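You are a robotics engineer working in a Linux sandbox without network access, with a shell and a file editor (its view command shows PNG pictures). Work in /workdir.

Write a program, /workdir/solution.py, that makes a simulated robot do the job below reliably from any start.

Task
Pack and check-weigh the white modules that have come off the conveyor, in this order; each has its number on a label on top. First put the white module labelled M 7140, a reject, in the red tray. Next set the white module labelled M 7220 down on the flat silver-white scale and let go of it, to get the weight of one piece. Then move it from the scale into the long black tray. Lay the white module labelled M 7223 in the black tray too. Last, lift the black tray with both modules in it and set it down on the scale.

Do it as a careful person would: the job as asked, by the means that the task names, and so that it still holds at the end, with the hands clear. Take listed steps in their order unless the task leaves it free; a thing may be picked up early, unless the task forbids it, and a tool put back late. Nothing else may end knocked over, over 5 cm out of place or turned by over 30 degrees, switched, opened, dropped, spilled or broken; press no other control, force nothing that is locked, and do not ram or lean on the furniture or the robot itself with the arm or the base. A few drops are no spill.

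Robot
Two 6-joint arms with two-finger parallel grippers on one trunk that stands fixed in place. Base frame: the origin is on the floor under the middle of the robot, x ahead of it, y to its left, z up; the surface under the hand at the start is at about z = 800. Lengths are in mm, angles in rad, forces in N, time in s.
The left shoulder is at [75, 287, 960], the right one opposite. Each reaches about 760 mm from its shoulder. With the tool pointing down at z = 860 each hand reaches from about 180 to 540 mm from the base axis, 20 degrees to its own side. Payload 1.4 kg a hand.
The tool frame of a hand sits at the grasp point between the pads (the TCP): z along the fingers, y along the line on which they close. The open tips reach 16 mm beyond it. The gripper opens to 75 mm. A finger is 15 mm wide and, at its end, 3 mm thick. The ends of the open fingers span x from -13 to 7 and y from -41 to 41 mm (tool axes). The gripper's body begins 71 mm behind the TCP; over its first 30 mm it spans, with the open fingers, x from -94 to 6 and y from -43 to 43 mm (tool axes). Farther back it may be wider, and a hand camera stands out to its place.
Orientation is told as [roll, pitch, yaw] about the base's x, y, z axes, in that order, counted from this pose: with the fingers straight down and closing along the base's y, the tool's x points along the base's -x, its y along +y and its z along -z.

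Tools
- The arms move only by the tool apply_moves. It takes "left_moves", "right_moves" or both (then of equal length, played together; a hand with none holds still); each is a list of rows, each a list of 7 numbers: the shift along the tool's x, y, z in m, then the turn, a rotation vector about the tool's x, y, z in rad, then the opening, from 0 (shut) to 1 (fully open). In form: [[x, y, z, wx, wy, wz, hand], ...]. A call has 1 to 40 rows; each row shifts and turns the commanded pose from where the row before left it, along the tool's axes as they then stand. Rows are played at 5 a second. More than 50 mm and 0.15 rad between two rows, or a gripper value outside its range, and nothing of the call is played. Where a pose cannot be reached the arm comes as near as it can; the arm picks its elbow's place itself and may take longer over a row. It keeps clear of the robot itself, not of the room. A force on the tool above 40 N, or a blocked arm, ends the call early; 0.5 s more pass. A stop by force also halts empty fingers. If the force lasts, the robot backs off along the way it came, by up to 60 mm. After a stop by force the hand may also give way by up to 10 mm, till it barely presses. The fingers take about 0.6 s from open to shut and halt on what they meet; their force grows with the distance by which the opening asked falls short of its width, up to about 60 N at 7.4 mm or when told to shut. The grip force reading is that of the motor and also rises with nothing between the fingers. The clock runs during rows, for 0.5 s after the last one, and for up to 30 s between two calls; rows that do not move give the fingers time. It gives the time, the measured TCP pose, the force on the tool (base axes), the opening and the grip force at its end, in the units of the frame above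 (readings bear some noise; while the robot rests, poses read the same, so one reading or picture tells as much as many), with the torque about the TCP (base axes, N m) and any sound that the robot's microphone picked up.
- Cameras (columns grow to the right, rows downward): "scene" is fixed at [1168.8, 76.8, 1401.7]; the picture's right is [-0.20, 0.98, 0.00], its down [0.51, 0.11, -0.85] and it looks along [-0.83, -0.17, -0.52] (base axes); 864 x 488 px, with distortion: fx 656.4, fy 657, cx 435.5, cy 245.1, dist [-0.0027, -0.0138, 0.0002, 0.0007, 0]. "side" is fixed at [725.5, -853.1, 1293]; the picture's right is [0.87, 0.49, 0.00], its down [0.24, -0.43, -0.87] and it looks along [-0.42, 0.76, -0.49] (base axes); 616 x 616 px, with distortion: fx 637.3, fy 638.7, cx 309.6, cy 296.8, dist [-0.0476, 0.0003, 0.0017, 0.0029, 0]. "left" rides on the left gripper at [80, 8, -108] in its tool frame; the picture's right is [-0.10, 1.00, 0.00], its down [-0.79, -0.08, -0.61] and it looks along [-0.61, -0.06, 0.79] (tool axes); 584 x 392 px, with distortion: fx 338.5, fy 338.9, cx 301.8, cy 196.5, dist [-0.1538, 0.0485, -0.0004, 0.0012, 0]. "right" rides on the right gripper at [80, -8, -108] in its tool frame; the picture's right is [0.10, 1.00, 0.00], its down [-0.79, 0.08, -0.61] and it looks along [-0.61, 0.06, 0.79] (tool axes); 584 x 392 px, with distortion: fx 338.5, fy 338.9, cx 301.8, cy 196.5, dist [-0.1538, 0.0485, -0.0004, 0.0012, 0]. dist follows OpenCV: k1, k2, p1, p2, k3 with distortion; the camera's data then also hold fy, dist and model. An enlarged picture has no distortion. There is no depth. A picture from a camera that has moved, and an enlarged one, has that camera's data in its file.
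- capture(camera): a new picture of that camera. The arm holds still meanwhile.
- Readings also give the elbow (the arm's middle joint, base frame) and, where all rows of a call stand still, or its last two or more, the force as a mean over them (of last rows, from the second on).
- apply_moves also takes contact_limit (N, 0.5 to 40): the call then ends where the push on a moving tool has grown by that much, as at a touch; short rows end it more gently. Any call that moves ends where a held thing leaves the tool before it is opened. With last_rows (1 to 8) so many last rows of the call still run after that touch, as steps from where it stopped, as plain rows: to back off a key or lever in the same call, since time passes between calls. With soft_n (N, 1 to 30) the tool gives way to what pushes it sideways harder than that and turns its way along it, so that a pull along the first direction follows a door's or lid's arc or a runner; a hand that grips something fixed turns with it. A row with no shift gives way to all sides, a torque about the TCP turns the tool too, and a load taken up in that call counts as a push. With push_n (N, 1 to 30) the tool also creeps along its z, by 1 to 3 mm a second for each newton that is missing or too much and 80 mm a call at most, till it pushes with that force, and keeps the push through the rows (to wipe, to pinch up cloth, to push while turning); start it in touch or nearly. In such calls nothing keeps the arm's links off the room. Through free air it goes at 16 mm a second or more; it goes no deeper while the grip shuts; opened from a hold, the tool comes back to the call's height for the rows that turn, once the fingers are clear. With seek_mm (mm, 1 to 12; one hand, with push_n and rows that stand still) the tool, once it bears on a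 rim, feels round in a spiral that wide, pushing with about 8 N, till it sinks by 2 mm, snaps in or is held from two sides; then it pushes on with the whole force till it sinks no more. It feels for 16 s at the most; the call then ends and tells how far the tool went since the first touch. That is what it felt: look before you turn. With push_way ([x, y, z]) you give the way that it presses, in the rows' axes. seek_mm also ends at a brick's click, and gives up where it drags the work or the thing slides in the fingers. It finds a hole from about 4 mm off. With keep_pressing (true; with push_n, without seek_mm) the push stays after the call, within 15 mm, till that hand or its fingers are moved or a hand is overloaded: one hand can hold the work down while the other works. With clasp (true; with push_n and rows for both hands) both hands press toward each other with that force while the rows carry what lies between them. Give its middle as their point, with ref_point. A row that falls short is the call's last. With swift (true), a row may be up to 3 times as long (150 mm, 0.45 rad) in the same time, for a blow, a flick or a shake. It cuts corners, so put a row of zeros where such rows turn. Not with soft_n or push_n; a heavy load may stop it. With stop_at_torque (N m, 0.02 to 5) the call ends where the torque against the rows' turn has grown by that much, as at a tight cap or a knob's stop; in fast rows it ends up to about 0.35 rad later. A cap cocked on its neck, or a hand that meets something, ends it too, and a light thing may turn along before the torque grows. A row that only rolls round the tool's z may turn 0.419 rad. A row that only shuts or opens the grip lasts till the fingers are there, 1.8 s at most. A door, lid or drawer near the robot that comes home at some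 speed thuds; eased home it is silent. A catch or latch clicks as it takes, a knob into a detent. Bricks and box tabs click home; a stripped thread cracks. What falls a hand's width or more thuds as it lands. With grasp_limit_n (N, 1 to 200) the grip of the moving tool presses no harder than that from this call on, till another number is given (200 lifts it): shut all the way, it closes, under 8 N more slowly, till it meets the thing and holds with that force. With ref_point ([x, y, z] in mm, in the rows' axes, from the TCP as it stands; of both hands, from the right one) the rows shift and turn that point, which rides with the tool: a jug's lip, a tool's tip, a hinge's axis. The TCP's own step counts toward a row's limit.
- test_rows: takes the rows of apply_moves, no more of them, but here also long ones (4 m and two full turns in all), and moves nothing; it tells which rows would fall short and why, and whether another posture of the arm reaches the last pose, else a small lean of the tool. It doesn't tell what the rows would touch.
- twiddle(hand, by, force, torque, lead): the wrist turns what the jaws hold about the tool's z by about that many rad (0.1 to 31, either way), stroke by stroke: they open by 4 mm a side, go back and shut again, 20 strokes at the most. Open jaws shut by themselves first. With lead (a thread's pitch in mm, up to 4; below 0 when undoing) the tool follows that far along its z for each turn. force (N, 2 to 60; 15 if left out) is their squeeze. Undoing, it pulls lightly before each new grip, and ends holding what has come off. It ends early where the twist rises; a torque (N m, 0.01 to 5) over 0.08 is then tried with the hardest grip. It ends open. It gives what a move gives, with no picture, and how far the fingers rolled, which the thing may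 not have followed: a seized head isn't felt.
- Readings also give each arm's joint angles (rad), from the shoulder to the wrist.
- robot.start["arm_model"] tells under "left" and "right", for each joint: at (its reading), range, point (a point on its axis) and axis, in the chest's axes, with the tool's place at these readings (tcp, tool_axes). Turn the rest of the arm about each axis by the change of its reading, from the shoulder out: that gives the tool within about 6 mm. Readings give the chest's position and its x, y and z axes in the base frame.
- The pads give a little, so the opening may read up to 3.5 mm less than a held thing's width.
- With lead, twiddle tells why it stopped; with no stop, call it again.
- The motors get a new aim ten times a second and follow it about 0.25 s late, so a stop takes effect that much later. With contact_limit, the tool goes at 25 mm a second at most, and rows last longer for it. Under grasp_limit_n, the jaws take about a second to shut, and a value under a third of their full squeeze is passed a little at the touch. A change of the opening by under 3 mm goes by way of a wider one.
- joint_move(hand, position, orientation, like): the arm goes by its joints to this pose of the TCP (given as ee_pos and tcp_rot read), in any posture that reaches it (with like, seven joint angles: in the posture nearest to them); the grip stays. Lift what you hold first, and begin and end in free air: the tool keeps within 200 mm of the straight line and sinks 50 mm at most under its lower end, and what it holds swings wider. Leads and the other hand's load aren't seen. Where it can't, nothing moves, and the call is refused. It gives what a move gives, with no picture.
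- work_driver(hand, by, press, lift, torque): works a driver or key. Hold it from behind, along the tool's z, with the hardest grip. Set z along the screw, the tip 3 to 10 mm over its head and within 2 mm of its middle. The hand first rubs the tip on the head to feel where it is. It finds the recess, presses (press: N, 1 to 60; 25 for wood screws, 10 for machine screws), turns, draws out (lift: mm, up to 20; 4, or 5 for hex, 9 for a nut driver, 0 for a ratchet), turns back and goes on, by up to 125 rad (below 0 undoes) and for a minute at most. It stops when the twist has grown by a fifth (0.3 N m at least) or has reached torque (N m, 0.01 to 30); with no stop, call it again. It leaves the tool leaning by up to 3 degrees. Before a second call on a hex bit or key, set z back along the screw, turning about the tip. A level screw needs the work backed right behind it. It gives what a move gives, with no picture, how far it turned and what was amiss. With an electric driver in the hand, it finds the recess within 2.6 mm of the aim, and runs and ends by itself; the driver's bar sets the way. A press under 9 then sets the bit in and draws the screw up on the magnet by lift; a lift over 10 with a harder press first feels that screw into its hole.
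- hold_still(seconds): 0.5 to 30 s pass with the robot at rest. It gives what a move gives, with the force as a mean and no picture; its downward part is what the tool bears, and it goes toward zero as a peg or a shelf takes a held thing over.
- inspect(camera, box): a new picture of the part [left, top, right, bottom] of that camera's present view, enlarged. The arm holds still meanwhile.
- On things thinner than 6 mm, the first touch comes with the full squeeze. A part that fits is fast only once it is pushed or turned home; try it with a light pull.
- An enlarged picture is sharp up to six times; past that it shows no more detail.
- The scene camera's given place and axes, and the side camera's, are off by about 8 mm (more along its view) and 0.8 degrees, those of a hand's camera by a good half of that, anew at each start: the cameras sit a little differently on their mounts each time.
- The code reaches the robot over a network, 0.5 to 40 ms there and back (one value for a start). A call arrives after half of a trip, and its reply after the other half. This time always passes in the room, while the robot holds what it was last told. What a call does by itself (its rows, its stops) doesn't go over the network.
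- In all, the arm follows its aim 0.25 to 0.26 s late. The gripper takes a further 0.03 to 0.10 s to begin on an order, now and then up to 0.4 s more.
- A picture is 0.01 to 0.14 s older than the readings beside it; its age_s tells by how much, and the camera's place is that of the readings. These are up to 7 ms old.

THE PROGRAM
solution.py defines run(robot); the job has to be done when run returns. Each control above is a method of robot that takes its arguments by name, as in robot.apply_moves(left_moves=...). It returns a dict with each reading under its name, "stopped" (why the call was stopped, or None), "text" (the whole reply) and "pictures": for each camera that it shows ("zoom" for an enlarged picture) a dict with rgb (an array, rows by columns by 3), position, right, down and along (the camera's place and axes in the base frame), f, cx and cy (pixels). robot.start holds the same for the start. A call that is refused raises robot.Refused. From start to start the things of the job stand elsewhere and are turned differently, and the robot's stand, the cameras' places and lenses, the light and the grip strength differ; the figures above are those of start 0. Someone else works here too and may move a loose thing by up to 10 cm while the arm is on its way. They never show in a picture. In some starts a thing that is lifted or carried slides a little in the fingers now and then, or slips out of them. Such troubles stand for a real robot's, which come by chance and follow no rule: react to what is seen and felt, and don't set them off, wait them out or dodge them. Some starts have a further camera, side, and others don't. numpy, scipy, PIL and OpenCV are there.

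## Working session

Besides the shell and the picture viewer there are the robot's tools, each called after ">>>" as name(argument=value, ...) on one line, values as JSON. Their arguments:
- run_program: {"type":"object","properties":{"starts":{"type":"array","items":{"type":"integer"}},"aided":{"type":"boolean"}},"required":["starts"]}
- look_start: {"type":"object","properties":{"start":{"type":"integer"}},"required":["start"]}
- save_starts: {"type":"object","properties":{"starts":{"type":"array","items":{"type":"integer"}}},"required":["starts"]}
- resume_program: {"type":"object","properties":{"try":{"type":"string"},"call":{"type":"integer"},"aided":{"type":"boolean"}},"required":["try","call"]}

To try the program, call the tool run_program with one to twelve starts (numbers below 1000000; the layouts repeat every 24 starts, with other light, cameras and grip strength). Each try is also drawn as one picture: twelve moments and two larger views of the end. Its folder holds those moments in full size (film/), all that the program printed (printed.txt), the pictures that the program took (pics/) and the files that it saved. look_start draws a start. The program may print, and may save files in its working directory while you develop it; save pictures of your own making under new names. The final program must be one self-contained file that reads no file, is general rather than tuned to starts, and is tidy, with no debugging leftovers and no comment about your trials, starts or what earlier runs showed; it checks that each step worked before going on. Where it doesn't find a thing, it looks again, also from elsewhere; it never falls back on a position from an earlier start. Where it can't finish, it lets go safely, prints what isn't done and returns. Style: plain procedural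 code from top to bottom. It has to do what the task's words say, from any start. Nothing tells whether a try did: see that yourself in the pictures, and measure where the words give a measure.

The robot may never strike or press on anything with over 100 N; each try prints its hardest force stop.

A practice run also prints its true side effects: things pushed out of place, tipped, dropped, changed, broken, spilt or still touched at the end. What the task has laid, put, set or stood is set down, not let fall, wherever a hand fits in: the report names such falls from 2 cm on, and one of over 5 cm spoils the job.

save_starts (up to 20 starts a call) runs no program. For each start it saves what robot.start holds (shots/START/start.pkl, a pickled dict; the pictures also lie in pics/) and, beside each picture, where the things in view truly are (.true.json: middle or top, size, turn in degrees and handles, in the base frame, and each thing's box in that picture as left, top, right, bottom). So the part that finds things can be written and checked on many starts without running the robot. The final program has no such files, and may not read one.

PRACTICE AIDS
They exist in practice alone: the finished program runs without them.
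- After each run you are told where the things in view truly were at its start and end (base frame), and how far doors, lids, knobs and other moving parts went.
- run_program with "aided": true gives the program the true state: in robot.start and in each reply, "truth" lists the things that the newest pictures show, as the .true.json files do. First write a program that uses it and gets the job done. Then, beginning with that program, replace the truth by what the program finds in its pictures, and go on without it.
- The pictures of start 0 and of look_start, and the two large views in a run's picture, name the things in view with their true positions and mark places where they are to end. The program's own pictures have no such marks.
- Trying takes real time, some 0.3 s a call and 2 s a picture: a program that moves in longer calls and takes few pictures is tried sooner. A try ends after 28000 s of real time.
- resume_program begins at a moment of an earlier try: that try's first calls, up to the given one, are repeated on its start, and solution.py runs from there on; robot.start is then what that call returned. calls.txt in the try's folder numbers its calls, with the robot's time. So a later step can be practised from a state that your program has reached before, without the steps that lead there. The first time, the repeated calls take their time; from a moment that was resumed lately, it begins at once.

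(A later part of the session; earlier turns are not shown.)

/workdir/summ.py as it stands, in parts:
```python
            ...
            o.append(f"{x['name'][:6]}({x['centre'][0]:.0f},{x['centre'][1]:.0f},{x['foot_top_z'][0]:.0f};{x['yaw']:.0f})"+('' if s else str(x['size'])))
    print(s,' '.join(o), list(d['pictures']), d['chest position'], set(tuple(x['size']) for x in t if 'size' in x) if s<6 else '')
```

View /workdir/pics/m0.png

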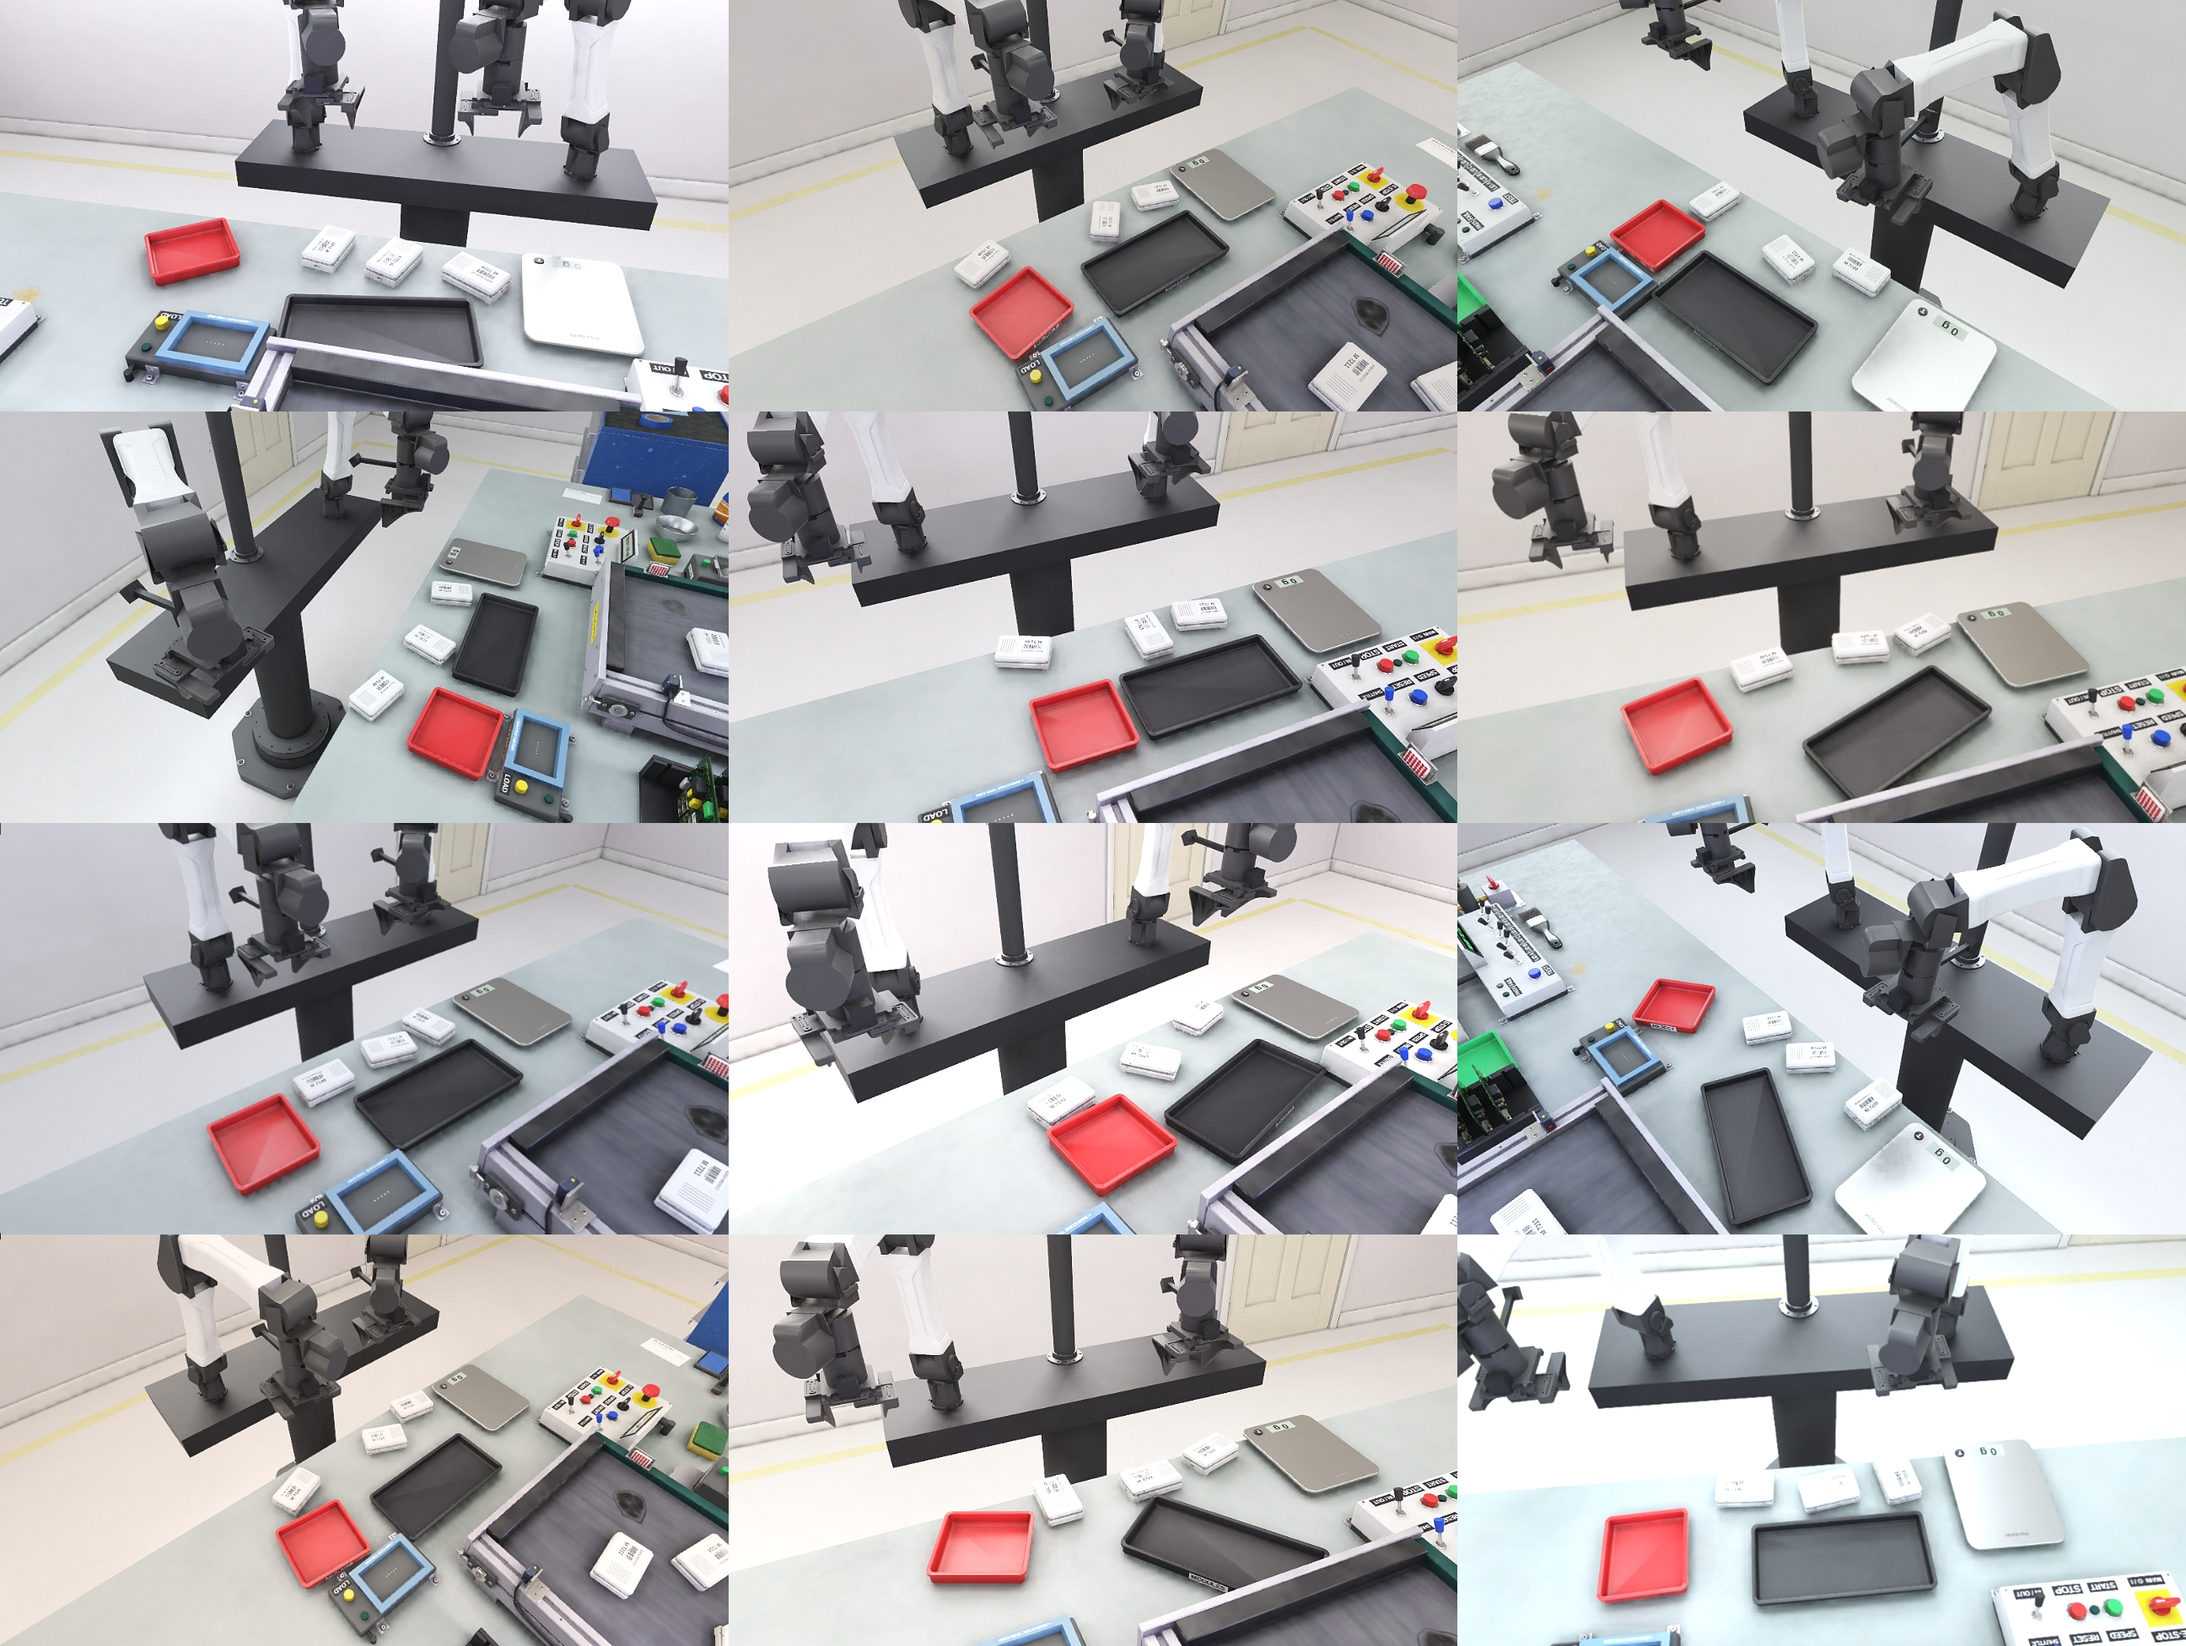

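View /workdir/pics/m1.png

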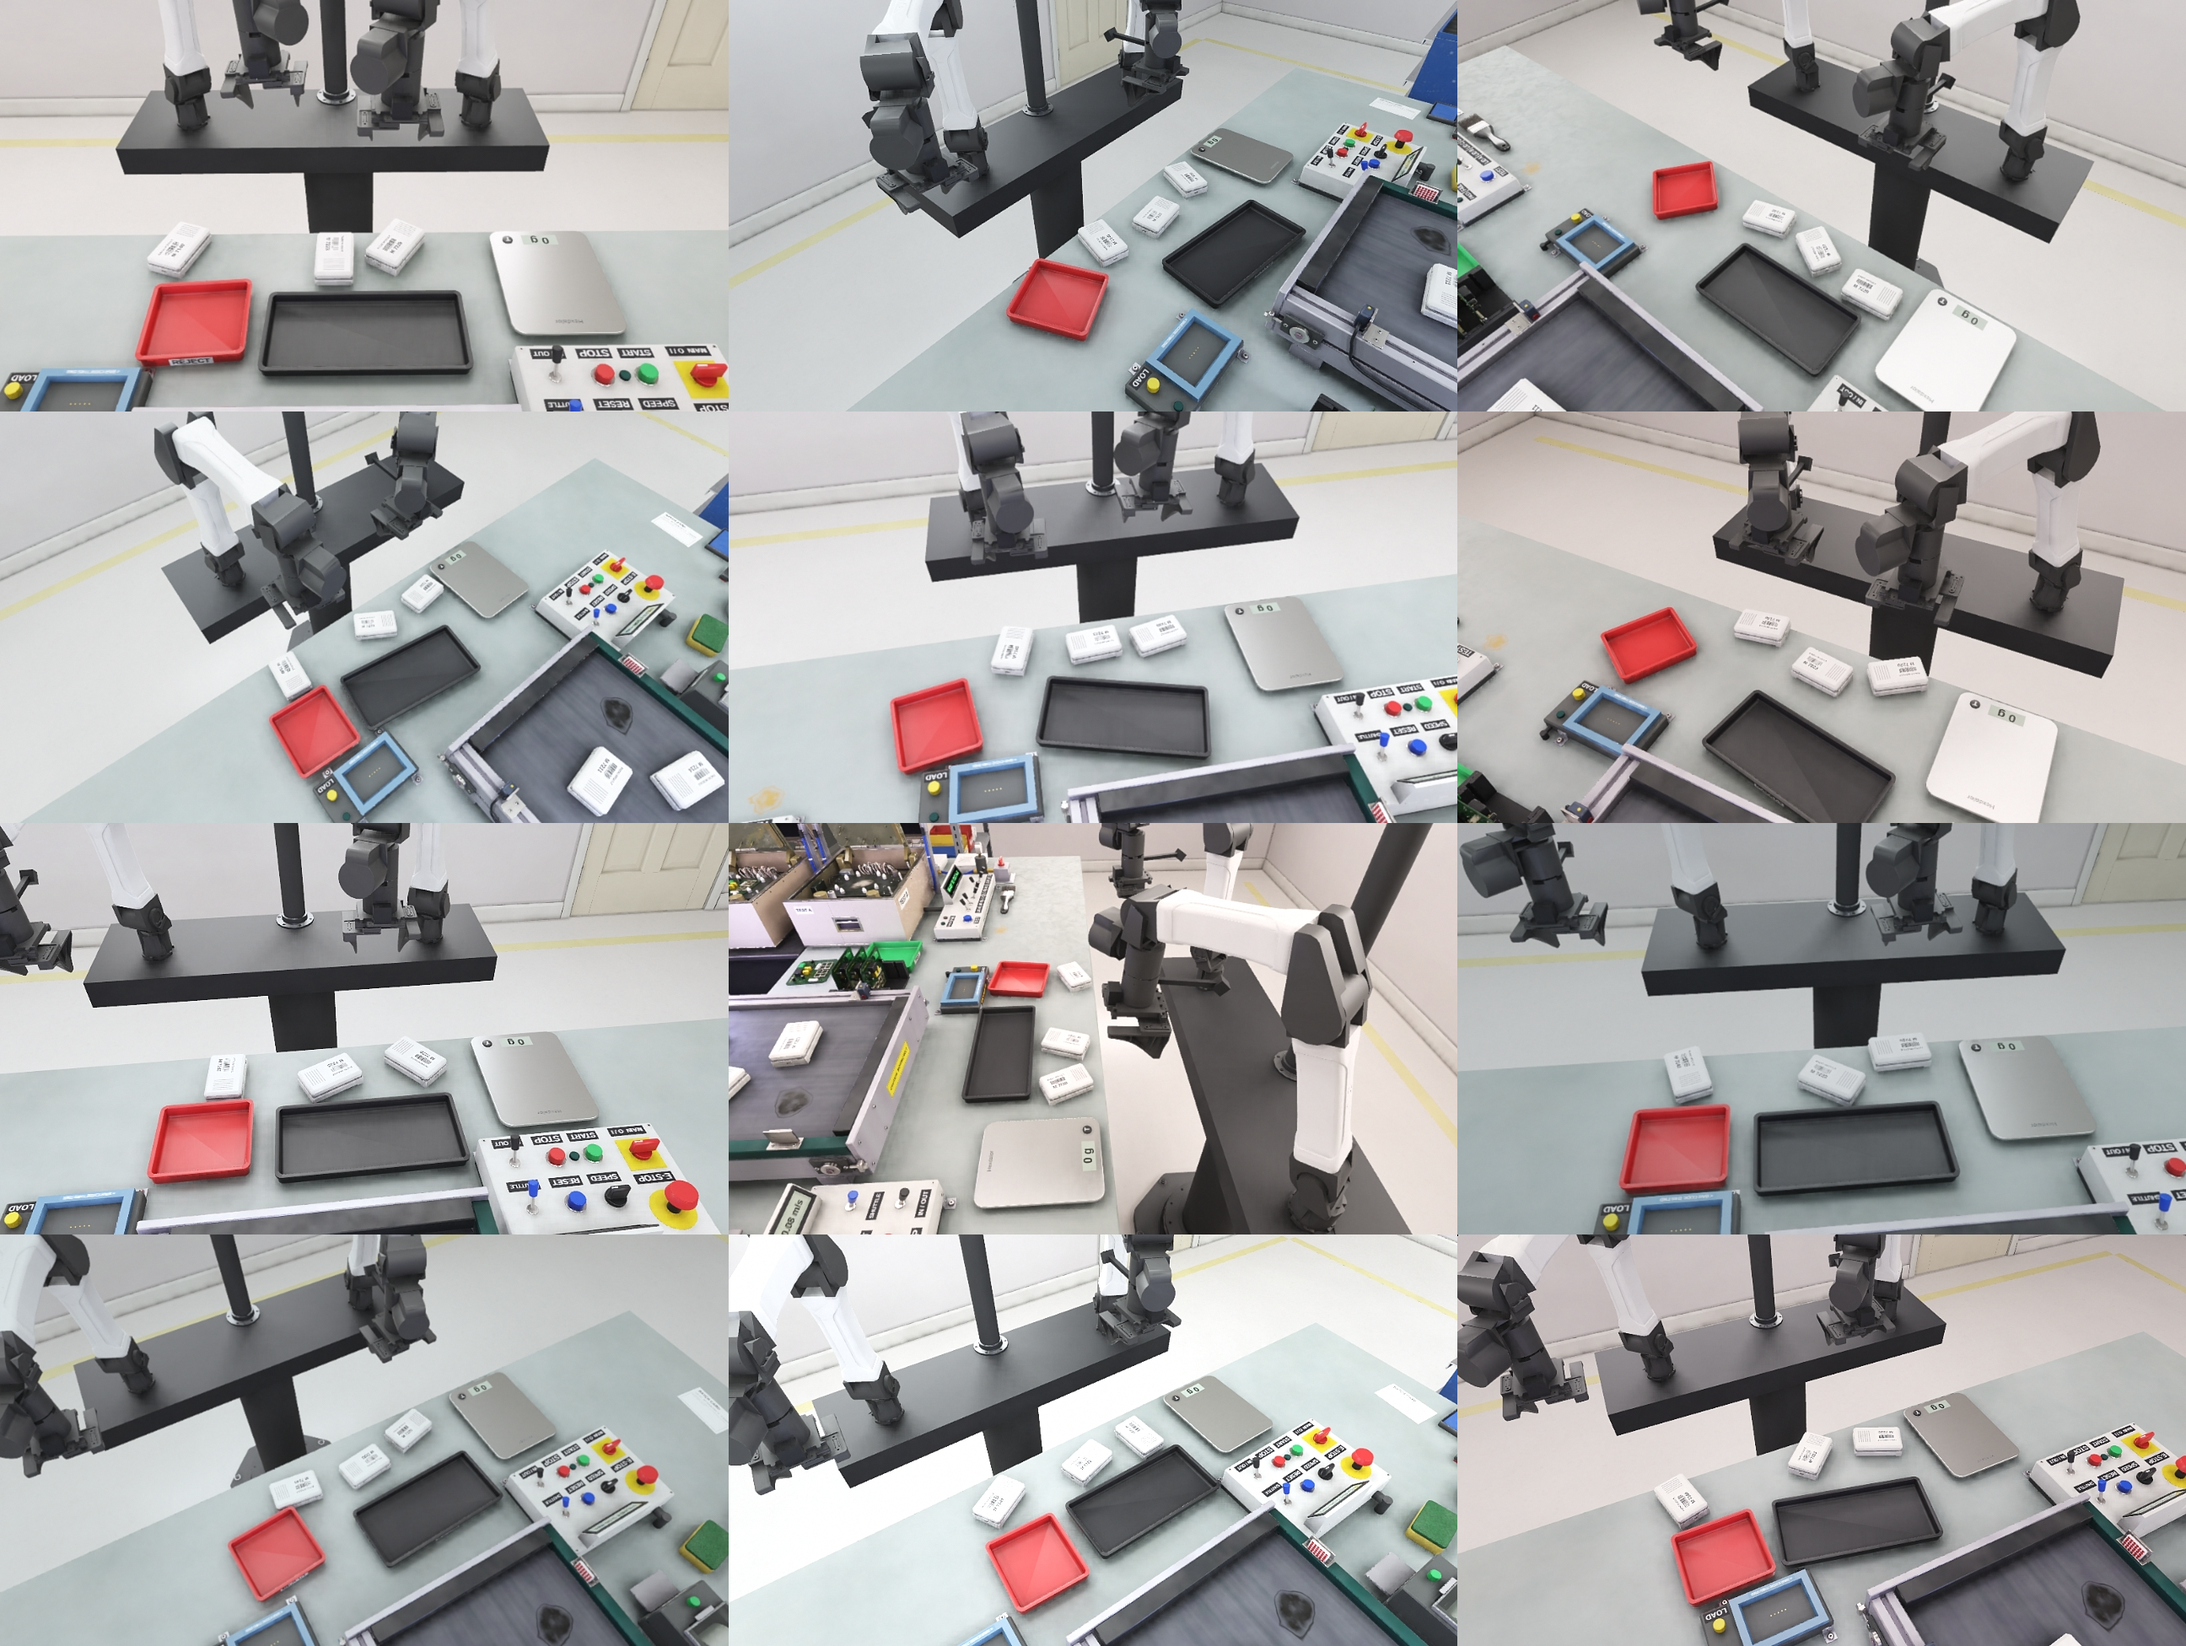

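```bash
cd /workdir; cat > solution.py <<'E'
import numpy as np, pickle, time, os
def show(r):
    print(r['text'].replace('\n',' | ')); print('  pics', list(r.get('pictures',{})), 'keys', [k for k in r if not k.startswith(('left','right'))])
def run(robot):
    print(os.getcwd(), [a for a in dir(robot) if not a.startswith('_')])
    for box in ([350,255,430,335],[425,270,510,350],[515,290,615,370],[320,335,420,445],[610,290,780,430]):
        r=robot.inspect(camera='scene',box=box); p=r['pictures']['zoom']
        print({a:(b.shape if a=='rgb' else b) for a,b in p.items()})
    show(r)
    t=time.time()
    r=robot.apply_moves(left_moves=[[0,0,0,0,0,0,1]]); show(r); print(time.time()-t)
    r=robot.apply_moves(left_moves=[[-0.025,0,0.02,0,0,0,1]]*4); show(r)
    for i in range(2):
        r=robot.apply_moves(left_moves=[[0,0,0,0,0,0,1]]); print(r['t'],r['left_ee_pos'],r['left_tcp_rot'])
    for i in range(6):
        r=robot.apply_moves(left_moves=[[0,0.002,0,0,0,0,1]]); print(r['t'],r['left_ee_pos'],r['left_tcp_rot'])
    r=robot.joint_move(hand='left',position=[380,100,930],orientation=[0,0,0.9]); show(r)
    r=robot.apply_moves(left_moves=[[0,0,0,0,0,0,1]]); print(r['t'],r['left_ee_pos'],r['left_tcp_rot'])
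    r=robot.capture(camera='left'); show(r)
    r=robot.inspect(camera='left',box=[150,0,450,200]);p=r['pictures']['zoom']
    print({a:(b.shape if a=='rgb' else b) for a,b in p.items()})
    r=robot.test_rows(left_moves=[[-0.3,0,0,0,0,0,1]]); print(r)
    r=robot.hold_still(seconds=1); show(r)
E
```

```text
(no output)
```

>>> run_program(starts=[0], aided=true)

```text
start 0: the program ran to its end; ended at 11 s after 21 calls; force stops 0; side effects: none; picture: runs/003_start0/film.png
truly, at the start (base frame, mm): radio module middle [376.0, -161.0, 815.0], turned 169.0 degrees; red reject tray top [434.0, -403.0, 804.0], turned -54.0 degrees; radio module middle [405.0, 103.0, 815.0], turned -121.0 degrees; kitchen scale pan top [448.0, 264.0, 818.0], turned -90.0 degrees; black parts tray top [566.0, -34.0, 804.0], turned 100.0 degrees; radio module middle [390.0, -38.0, 815.0], turned 158.0 degrees; parts tray middle [566.0, -34.0, 811.0], turned 100.0 degrees; kitchen scale tare button middle [344.0, 209.0, 819.0], slid to -0.0 (shut 0.0, open 2.0); kitchen scale middle [430.0, 264.0, 809.0], turned -90.0 degrees; reject tray middle [434.0, -403.0, 812.0], turned -54.0 degrees; firmware button middle [635.0, -345.0, 833.0], slid to -0.0 (shut 0.0, open 4.0)
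truly, at the end (base frame, mm): radio module middle [376.0, -161.0, 815.0], turned 169.0 degrees; red reject tray top [434.0, -403.0, 804.0], turned -54.0 degrees; radio module middle [405.0, 103.0, 815.0], turned -121.0 degrees; kitchen scale pan top [448.0, 264.0, 818.0], turned -90.0 degrees; black parts tray top [566.0, -34.0, 804.0], turned 100.0 degrees; radio module middle [390.0, -38.0, 815.0], turned 158.0 degrees; parts tray middle [566.0, -34.0, 811.0], turned 100.0 degrees; kitchen scale tare button middle [344.0, 209.0, 819.0], slid to -0.0 (shut 0.0, open 2.0); kitchen scale middle [430.0, 264.0, 809.0], turned -90.0 degrees; reject tray middle [434.0, -403.0, 812.0], turned -54.0 degrees; belt direction switch middle [628.0, 350.0, 886.0], turned to -25.0 degrees (shut -25.0, open 25.0); belt stop button middle [640.0, 410.0, 868.0], slid to -0.0 (shut 0.0, open 4.0); shuttle switch middle [703.0, 350.0, 886.0], turned to -25.0 degrees (shut -25.0, open 25.0); firmware button middle [635.0, -345.0, 833.0], slid to -0.0 (shut 0.0, open 4.0); belt start button middle [640.0, 465.0, 868.0], slid to -0.0 (shut 0.0, open 4.0)
truly, parts that move: kitchen scale tare button slides from 0 (shut) to 2 (open) mm: -0 at the start, -0 to -0 on the way, -0 at the end; firmware button slides from 0 (shut) to 4 (open) mm: -0 at the start, -0 to -0 on the way, -0 at the end; belt direction switch turns from -25 (shut) to 25 (open) degrees: -25 at the start, -25 to -25 on the way, -25 at the end; belt stop button slides from 0 (shut) to 4 (open) mm: -0 at the start, -0 to -0 on the way, -0 at the end; shuttle switch turns from -25 (shut) to 25 (open) degrees: -25 at the start, -25 to -25 on the way, -25 at the end; belt start button slides from 0 (shut) to 4 (open)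 mm: -0 at the start, -0 to -0 on the way, -0 at the end
', 'centre': [566.0, -34.0, 811.0], 'size': [290.0, 135.0, 22.0], 'yaw': 100.0, 'tilt': 0, 'foot_top_z': [800.0, 822.0]}, {'name': 'kitchen scale tare button', 'centre': [344.0, 209.0, 819.0], 'handles': [[344.0, 209.0, 821.0]], 'moves': 'slides', 'axis': [0.0, 0.0, -1.0], 'now': -0.0, 'shut_open': [0.0, 2.0]}, {'name': 'kitchen scale', 'centre': [430.0, 264.0, 809.0], 'size': [170.0, 220.0, 18.0], 'yaw': -90.0, 'tilt': 0, 'foot_top_z': [800.0, 818.0]}, {'name': 'reject tray', 'centre': [434.0, -403.0, 812.0], 'size': [145.0, 135.0, 25.0], 'yaw': -54.0, 'tilt': 0, 'foot_top_z': [800.0, 825.0]}, {'name': 'belt direction switch', 'centre': [628.0, 350.0, 886.0], 'handles': [[626.0, 350.0, 891.0]], 'moves': 'turns', 'axis': [0.0, 1.0, 0.0], 'pivot': [640.0, 350.0, 860.0], 'now': -25.0, 'shut_open': [-25.0, 25.0]}, {'name': 'belt stop button', 'centre': [640.0, 410.0, 868.0], 'handles': [[640.0, 410.0, 874.0]], 'moves': 'slides', 'axis': [0.0, 0.0, -1.0], 'now': -0.0, 'shut_open': [0.0, 4.0]}, {'name': 'shuttle switch', 'centre': [703.0, 350.0, 886.0], 'handles': [[701.0, 350.0, 891.0]], 'moves': 'turns', 'axis': [0.0, 1.0, 0.0], 'pivot': [715.0, 350.0, 860.0], 'now': -25.0, 'shut_open': [-25.0, 25.0]}, {'name': 'firmware button', 'centre': [635.0, -345.0, 833.0], 'handles': [[635.0, -345.0, 839.0]], 'moves': 'slides', 'axis': [0.0, 0.0, -1.0], 'now': -0.0, 'shut_open': [0.0, 4.0]}, {'name': 'belt start button', 'centre': [640.0, 465.0, 868.0], 'handles': [[640.0, 465.0, 874.0]], 'moves': 'slides', 'axis': [0.0, 0.0, -1.0], 'now': -0.0, 'shut_open': [0.0, 4.0]}], 'pictures': {}}
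t: 11.2 | left_ee_pos: [379.0, 98.9, 929.3] | left_tcp_rot: [0.003, 0.005, 0.892] | left_contact_force: [2.2, -1.7, 0.6] | left_mean force: [2.59, -1.77, 1.0] | left_moment: [-0.01, 0.03, -0.05] | left_grip_width: 75.1 | left_grasp_force: 0.0 | left_joint angles: [0.447, 0.452, 0.0, 1.473, 1.222, 1.566, 1.339] | left_elbow: [182.8, 242.1, 1199.8] | right_ee_pos: [280.8, -178.7, 1023.3] | right_tcp_rot: [0.009, 0.002, 0.002] | right_contact_force: [0.5, -0.2, -0.4] | right_mean force: [0.0, -0.02, -0.03] | right_moment: [0.06, 0.02, 0.0] | right_grip_width: 75.0 | right_grasp_force: 0.1 | right_joint angles: [0.426, 0.082, 0.0, 1.569, 1.489, 1.562, 0.424] | right_elbow: [99.2, -284.1, 1223.7] | chest position: [-0.1, -0.1, 960.1] | chest axes: [[1.0, 0.0, 0.0], [0.0, 1.0, 0.0], [0.0, 0.0, 1.0]]
  pics [] keys ['stopped', 'text', 't', 'chest position', 'chest axes', 'truth', 'pictures']
```

```bash
cd /workdir; ls runs/003_start0 runs/003_start0/pics; cat runs/003_start0/calls.txt | cut -c1-150; cut -c1-700 runs/003_start0/printed.txt | sed 's/| right_ee.*//' | tr -d '\n' | fold -w 4000 | head -c 7000
```

```text
runs/003_start0:
calls.txt
film
film.png
pics
printed.txt
solution.py

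runs/003_start0/pics:
000_left.json
000_left.png
000_right.json
000_right.png
000_scene.json
000_scene.png
000_side.json
000_side.png
001_zoom.json
001_zoom.png
002_zoom.json
002_zoom.png
003_zoom.json
003_zoom.png
004_zoom.json
004_zoom.png
005_zoom.json
005_zoom.png
019_left.json
019_left.png
020_zoom.json
020_zoom.png
1 0.1 s inspect
2 0.1 s inspect
3 0.1 s inspect
4 0.1 s inspect
5 0.1 s inspect
6 0.8 s apply_moves
7 2.2 s apply_moves
8 2.9 s apply_moves
9 3.6 s apply_moves
10 4.3 s apply_moves
11 5.0 s apply_moves
12 5.8 s apply_moves
13 6.5 s apply_moves
14 7.2 s apply_moves
15 7.9 s apply_moves
16 8.9 s joint_move
17 9.6 s apply_moves
18 9.6 s capture
19 9.7 s inspect
20 9.7 s test_rows
21 11.2 s hold_still
/workdir/runs/003_start0 ['Refused', 'start']{'position': array([1168.8,   76.8, 1401.7]), 'right': array([-0.2007,  0.9796,  0.    ]), 'down': array([ 0.5138,  0.1053, -0.8514]), 'along': array([-0.8341, -0.1709, -0.5245]), 'f': 3994.2, 'cx': 708.9, 'cy': -60.3, 'age_s': 0.047, 'rgb': (486, 864, 3)}{'position': array([1168.8,   76.8, 1401.7]), 'right': array([-0.2007,  0.9796,  0.    ]), 'down': array([ 0.5138,  0.1053, -0.8514]), 'along': array([-0.8341, -0.1709, -0.5245]), 'f': 3994.2, 'cx': 237.4, 'cy': -151.3, 'age_s': 0.067, 'rgb': (486, 864, 3)}{'position': array([1168.8,   76.8, 1401.7]), 'right': array([-0.2007,  0.9796,  0.    ]), 'down': array([ 0.5138,  0.1053, -0.8514]), 'along': array([-0.8341, -0.1709, -0.5245]), 'f': 3994.2, 'cx': -355.9, 'cy': -273.1, 'age_s': 0.077, 'rgb': (486, 864, 3)}{'position': array([1168.8,   76.8, 1401.7]), 'right': array([-0.2007,  0.9796,  0.    ]), 'down': array([ 0.5138,  0.1053, -0.8514]), 'along': array([-0.8341, -0.1709, -0.5245]), 'f': 2902.2, 'cx': 721.9, 'cy': -397.2, 'age_s': 0.097, 'rgb': (486, 864, 3)}{'position':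 array([1168.8,   76.8, 1401.7]), 'right': array([-0.2007,  0.9796,  0.    ]), 'down': array([ 0.5138,  0.1053, -0.8514]), 'along': array([-0.8341, -0.1709, -0.5245]), 'f': 2277.8, 'cx': -469.3, 'cy': -155.8, 'age_s': 0.05, 'rgb': (486, 864, 3)}3.47 times; it has an f, cx and cy of its own  pics ['zoom'] keys ['stopped', 'text', '3.47 times; it has an f, cx and cy of its own', 'truth', 'pictures']t: 0.8 | left_ee_pos: [253.4, 99.8, 1026.8] | left_tcp_rot: [-0.016, -0.003, -0.002] | left_contact_force: [0.1, 0.0, 0.8] | left_mean force: [-0.15, 0.2, 0.35] | left_moment: [0.01, 0.0, 0.03] | left_grip_width: 75.1 | left_grasp_force: 0.1 | left_joint angles: [0.696, 0.15, 0.0, 1.477, 1.501, 1.56, 0.695] | left_elbow: [103.5, 262.3, 1222.6]   pics [] keys ['stopped', 'text', 't', 'chest position', 'chest axes', 'truth', 'pictures']0.568140983581543t: 2.2 | left_ee_pos: [351.7, 98.5, 948.3] | left_tcp_rot: [-0.014, -0.007, -0.002] | left_contact_force: [-6.8, 2.7, -2.3] | left_moment: [0.02, -0.06, 0.06] | left_grip_width: 75.1 | left_grasp_force: 0.1 | left_joint angles: [0.538, 0.457, 0.0, 1.386, 1.286, 1.562, 0.536] | left_elbow: [179.0, 228.4, 1196.2]   pics [] keys ['stopped', 'text', 't', 'chest position', 'chest axes', 'truth', 'pictures']2.9 [351.8, 98.5, 948.3] [-0.014, -0.007, -0.002]3.6 [351.8, 98.5, 948.4] [-0.014, -0.007, -0.002]4.3 [352.5, 99.5, 948.4] [-0.014, -0.007, -0.002]5.0 [353.4, 101.0, 948.5] [-0.014, -0.007, -0.002]5.8 [354.2, 102.6, 948.5] [-0.014, -0.007, 0.0]6.5 [353.5, 104.9, 946.8] [-0.01, -0.002, 0.0]7.2 [354.2, 106.9, 945.5] [-0.01, -0.002, 0.0]7.9 [353.7, 109.2, 944.2] [-0.007, 0.003, 0.0]t: 8.9 | left_ee_pos: [379.5, 98.1, 930.5] | left_tcp_rot: [0.0, 0.005, 0.892] | left_contact_force: [6.3, -3.2, 1.2] | left_moment: [0.08, 0.03, -0.09] | left_grip_width: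 75.1 | left_grasp_force: 0.1 | left_joint angles: [0.449, 0.45, 0.0, 1.468, 1.223, 1.566, 1.339] | left_elbow: [182.8, 242.1, 1199.8]   pics [] keys ['stopped', 'text', 't', 'chest position', 'chest axes', 'truth', 'pictures']9.6 [379.0, 98.8, 929.3] [0.003, 0.005, 0.892]taken  pics ['left'] keys ['stopped', 'text', 'taken', 'truth', 'pictures']{'position': array([ 323.3,   41.7, 1037.3]), 'right': array([-0.7128,  0.7013,  0.004 ]), 'down': array([0.5592, 0.5651, 0.6066]), 'along': array([ 0.4232,  0.4347, -0.795 ]), 'f': 608.5, 'cx': 296.6, 'cy': 383.8, 'age_s': 0.031, 'rgb': (391, 584, 3)}{'stopped': None, 'text': 'left hand would fall short: row 1 (row 1: joint 4 at its end (1 is at the shoulder); short by 87.0 mm and 0.0 rad; no clear posture reaches the last pose from here; it does with the tool turned by [-0.157, -0.209, 0.0] rad about the base axes)', 'left hand would fall short': 'row 1 (row 1: joint 4 at its end (1 is at the shoulder); short by 87.0 mm and 0.0 rad; no clear posture reaches the last pose from here; it does with the tool turned by [-0.157, -0.209, 0.0] rad abo
ut the base axes)', 'truth': [{'name': 'radio module', 'centre': [376.0, -161.0, 815.0], 'size': [100.0, 62.0, 30.0], 'yaw': 169.0, 'tilt': 0, 'foot_top_z': [800.0, 830.0]}, {'name': 'red reject trat: 11.2 | left_ee_pos: [379.0, 98.9, 929.3] | left_tcp_rot: [0.003, 0.005, 0.892] | left_contact_force: [2.2, -1.7, 0.6] | left_mean force: [2.59, -1.77, 1.0] | left_moment: [-0.01, 0.03, -0.05] | left_grip_width: 75.1 | left_grasp_force: 0.0 | left_joint angles: [0.447, 0.452, 0.0, 1.473, 1.222, 1.566, 1.339] | left_elbow: [182.8, 242.1, 1199.8]   pics [] keys ['stopped', 'text', 't', 'chest position', 'chest axes', 'truth', 'pictures']
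```

```bash
cd /workdir; cat > mos.py <<'E'
import sys
from PIL import Image
def mos(files,out,cols=2,w=None):
    ims=[Image.open(f).convert('RGB') if isinstance(f,str) else Image.fromarray(f) for f in files]
    if w: ims=[i.resize((w,int(i.height*w/i.width)),Image.LANCZOS) for i in ims]
    cw=max(i.width for i in ims); ch=max(i.height for i in ims)
    W=Image.new('RGB',(cw*cols,ch*((len(ims)+cols-1)//cols)))
    for k,i in enumerate(ims): W.paste(i,((k%cols)*cw,(k//cols)*ch))
    W.save(out)
if __name__=='__main__':
    mos(sys.argv[4:],sys.argv[1],int(sys.argv[2]),int(sys.argv[3]))
E
P=runs/003_start0/pics; python3 mos.py pics/a.png 2 0 $P/002_zoom.png $P/003_zoom.png $P/004_zoom.png $P/005_zoom.png $P/019_left.png $P/020_zoom.png
```

```text
(no output)
```

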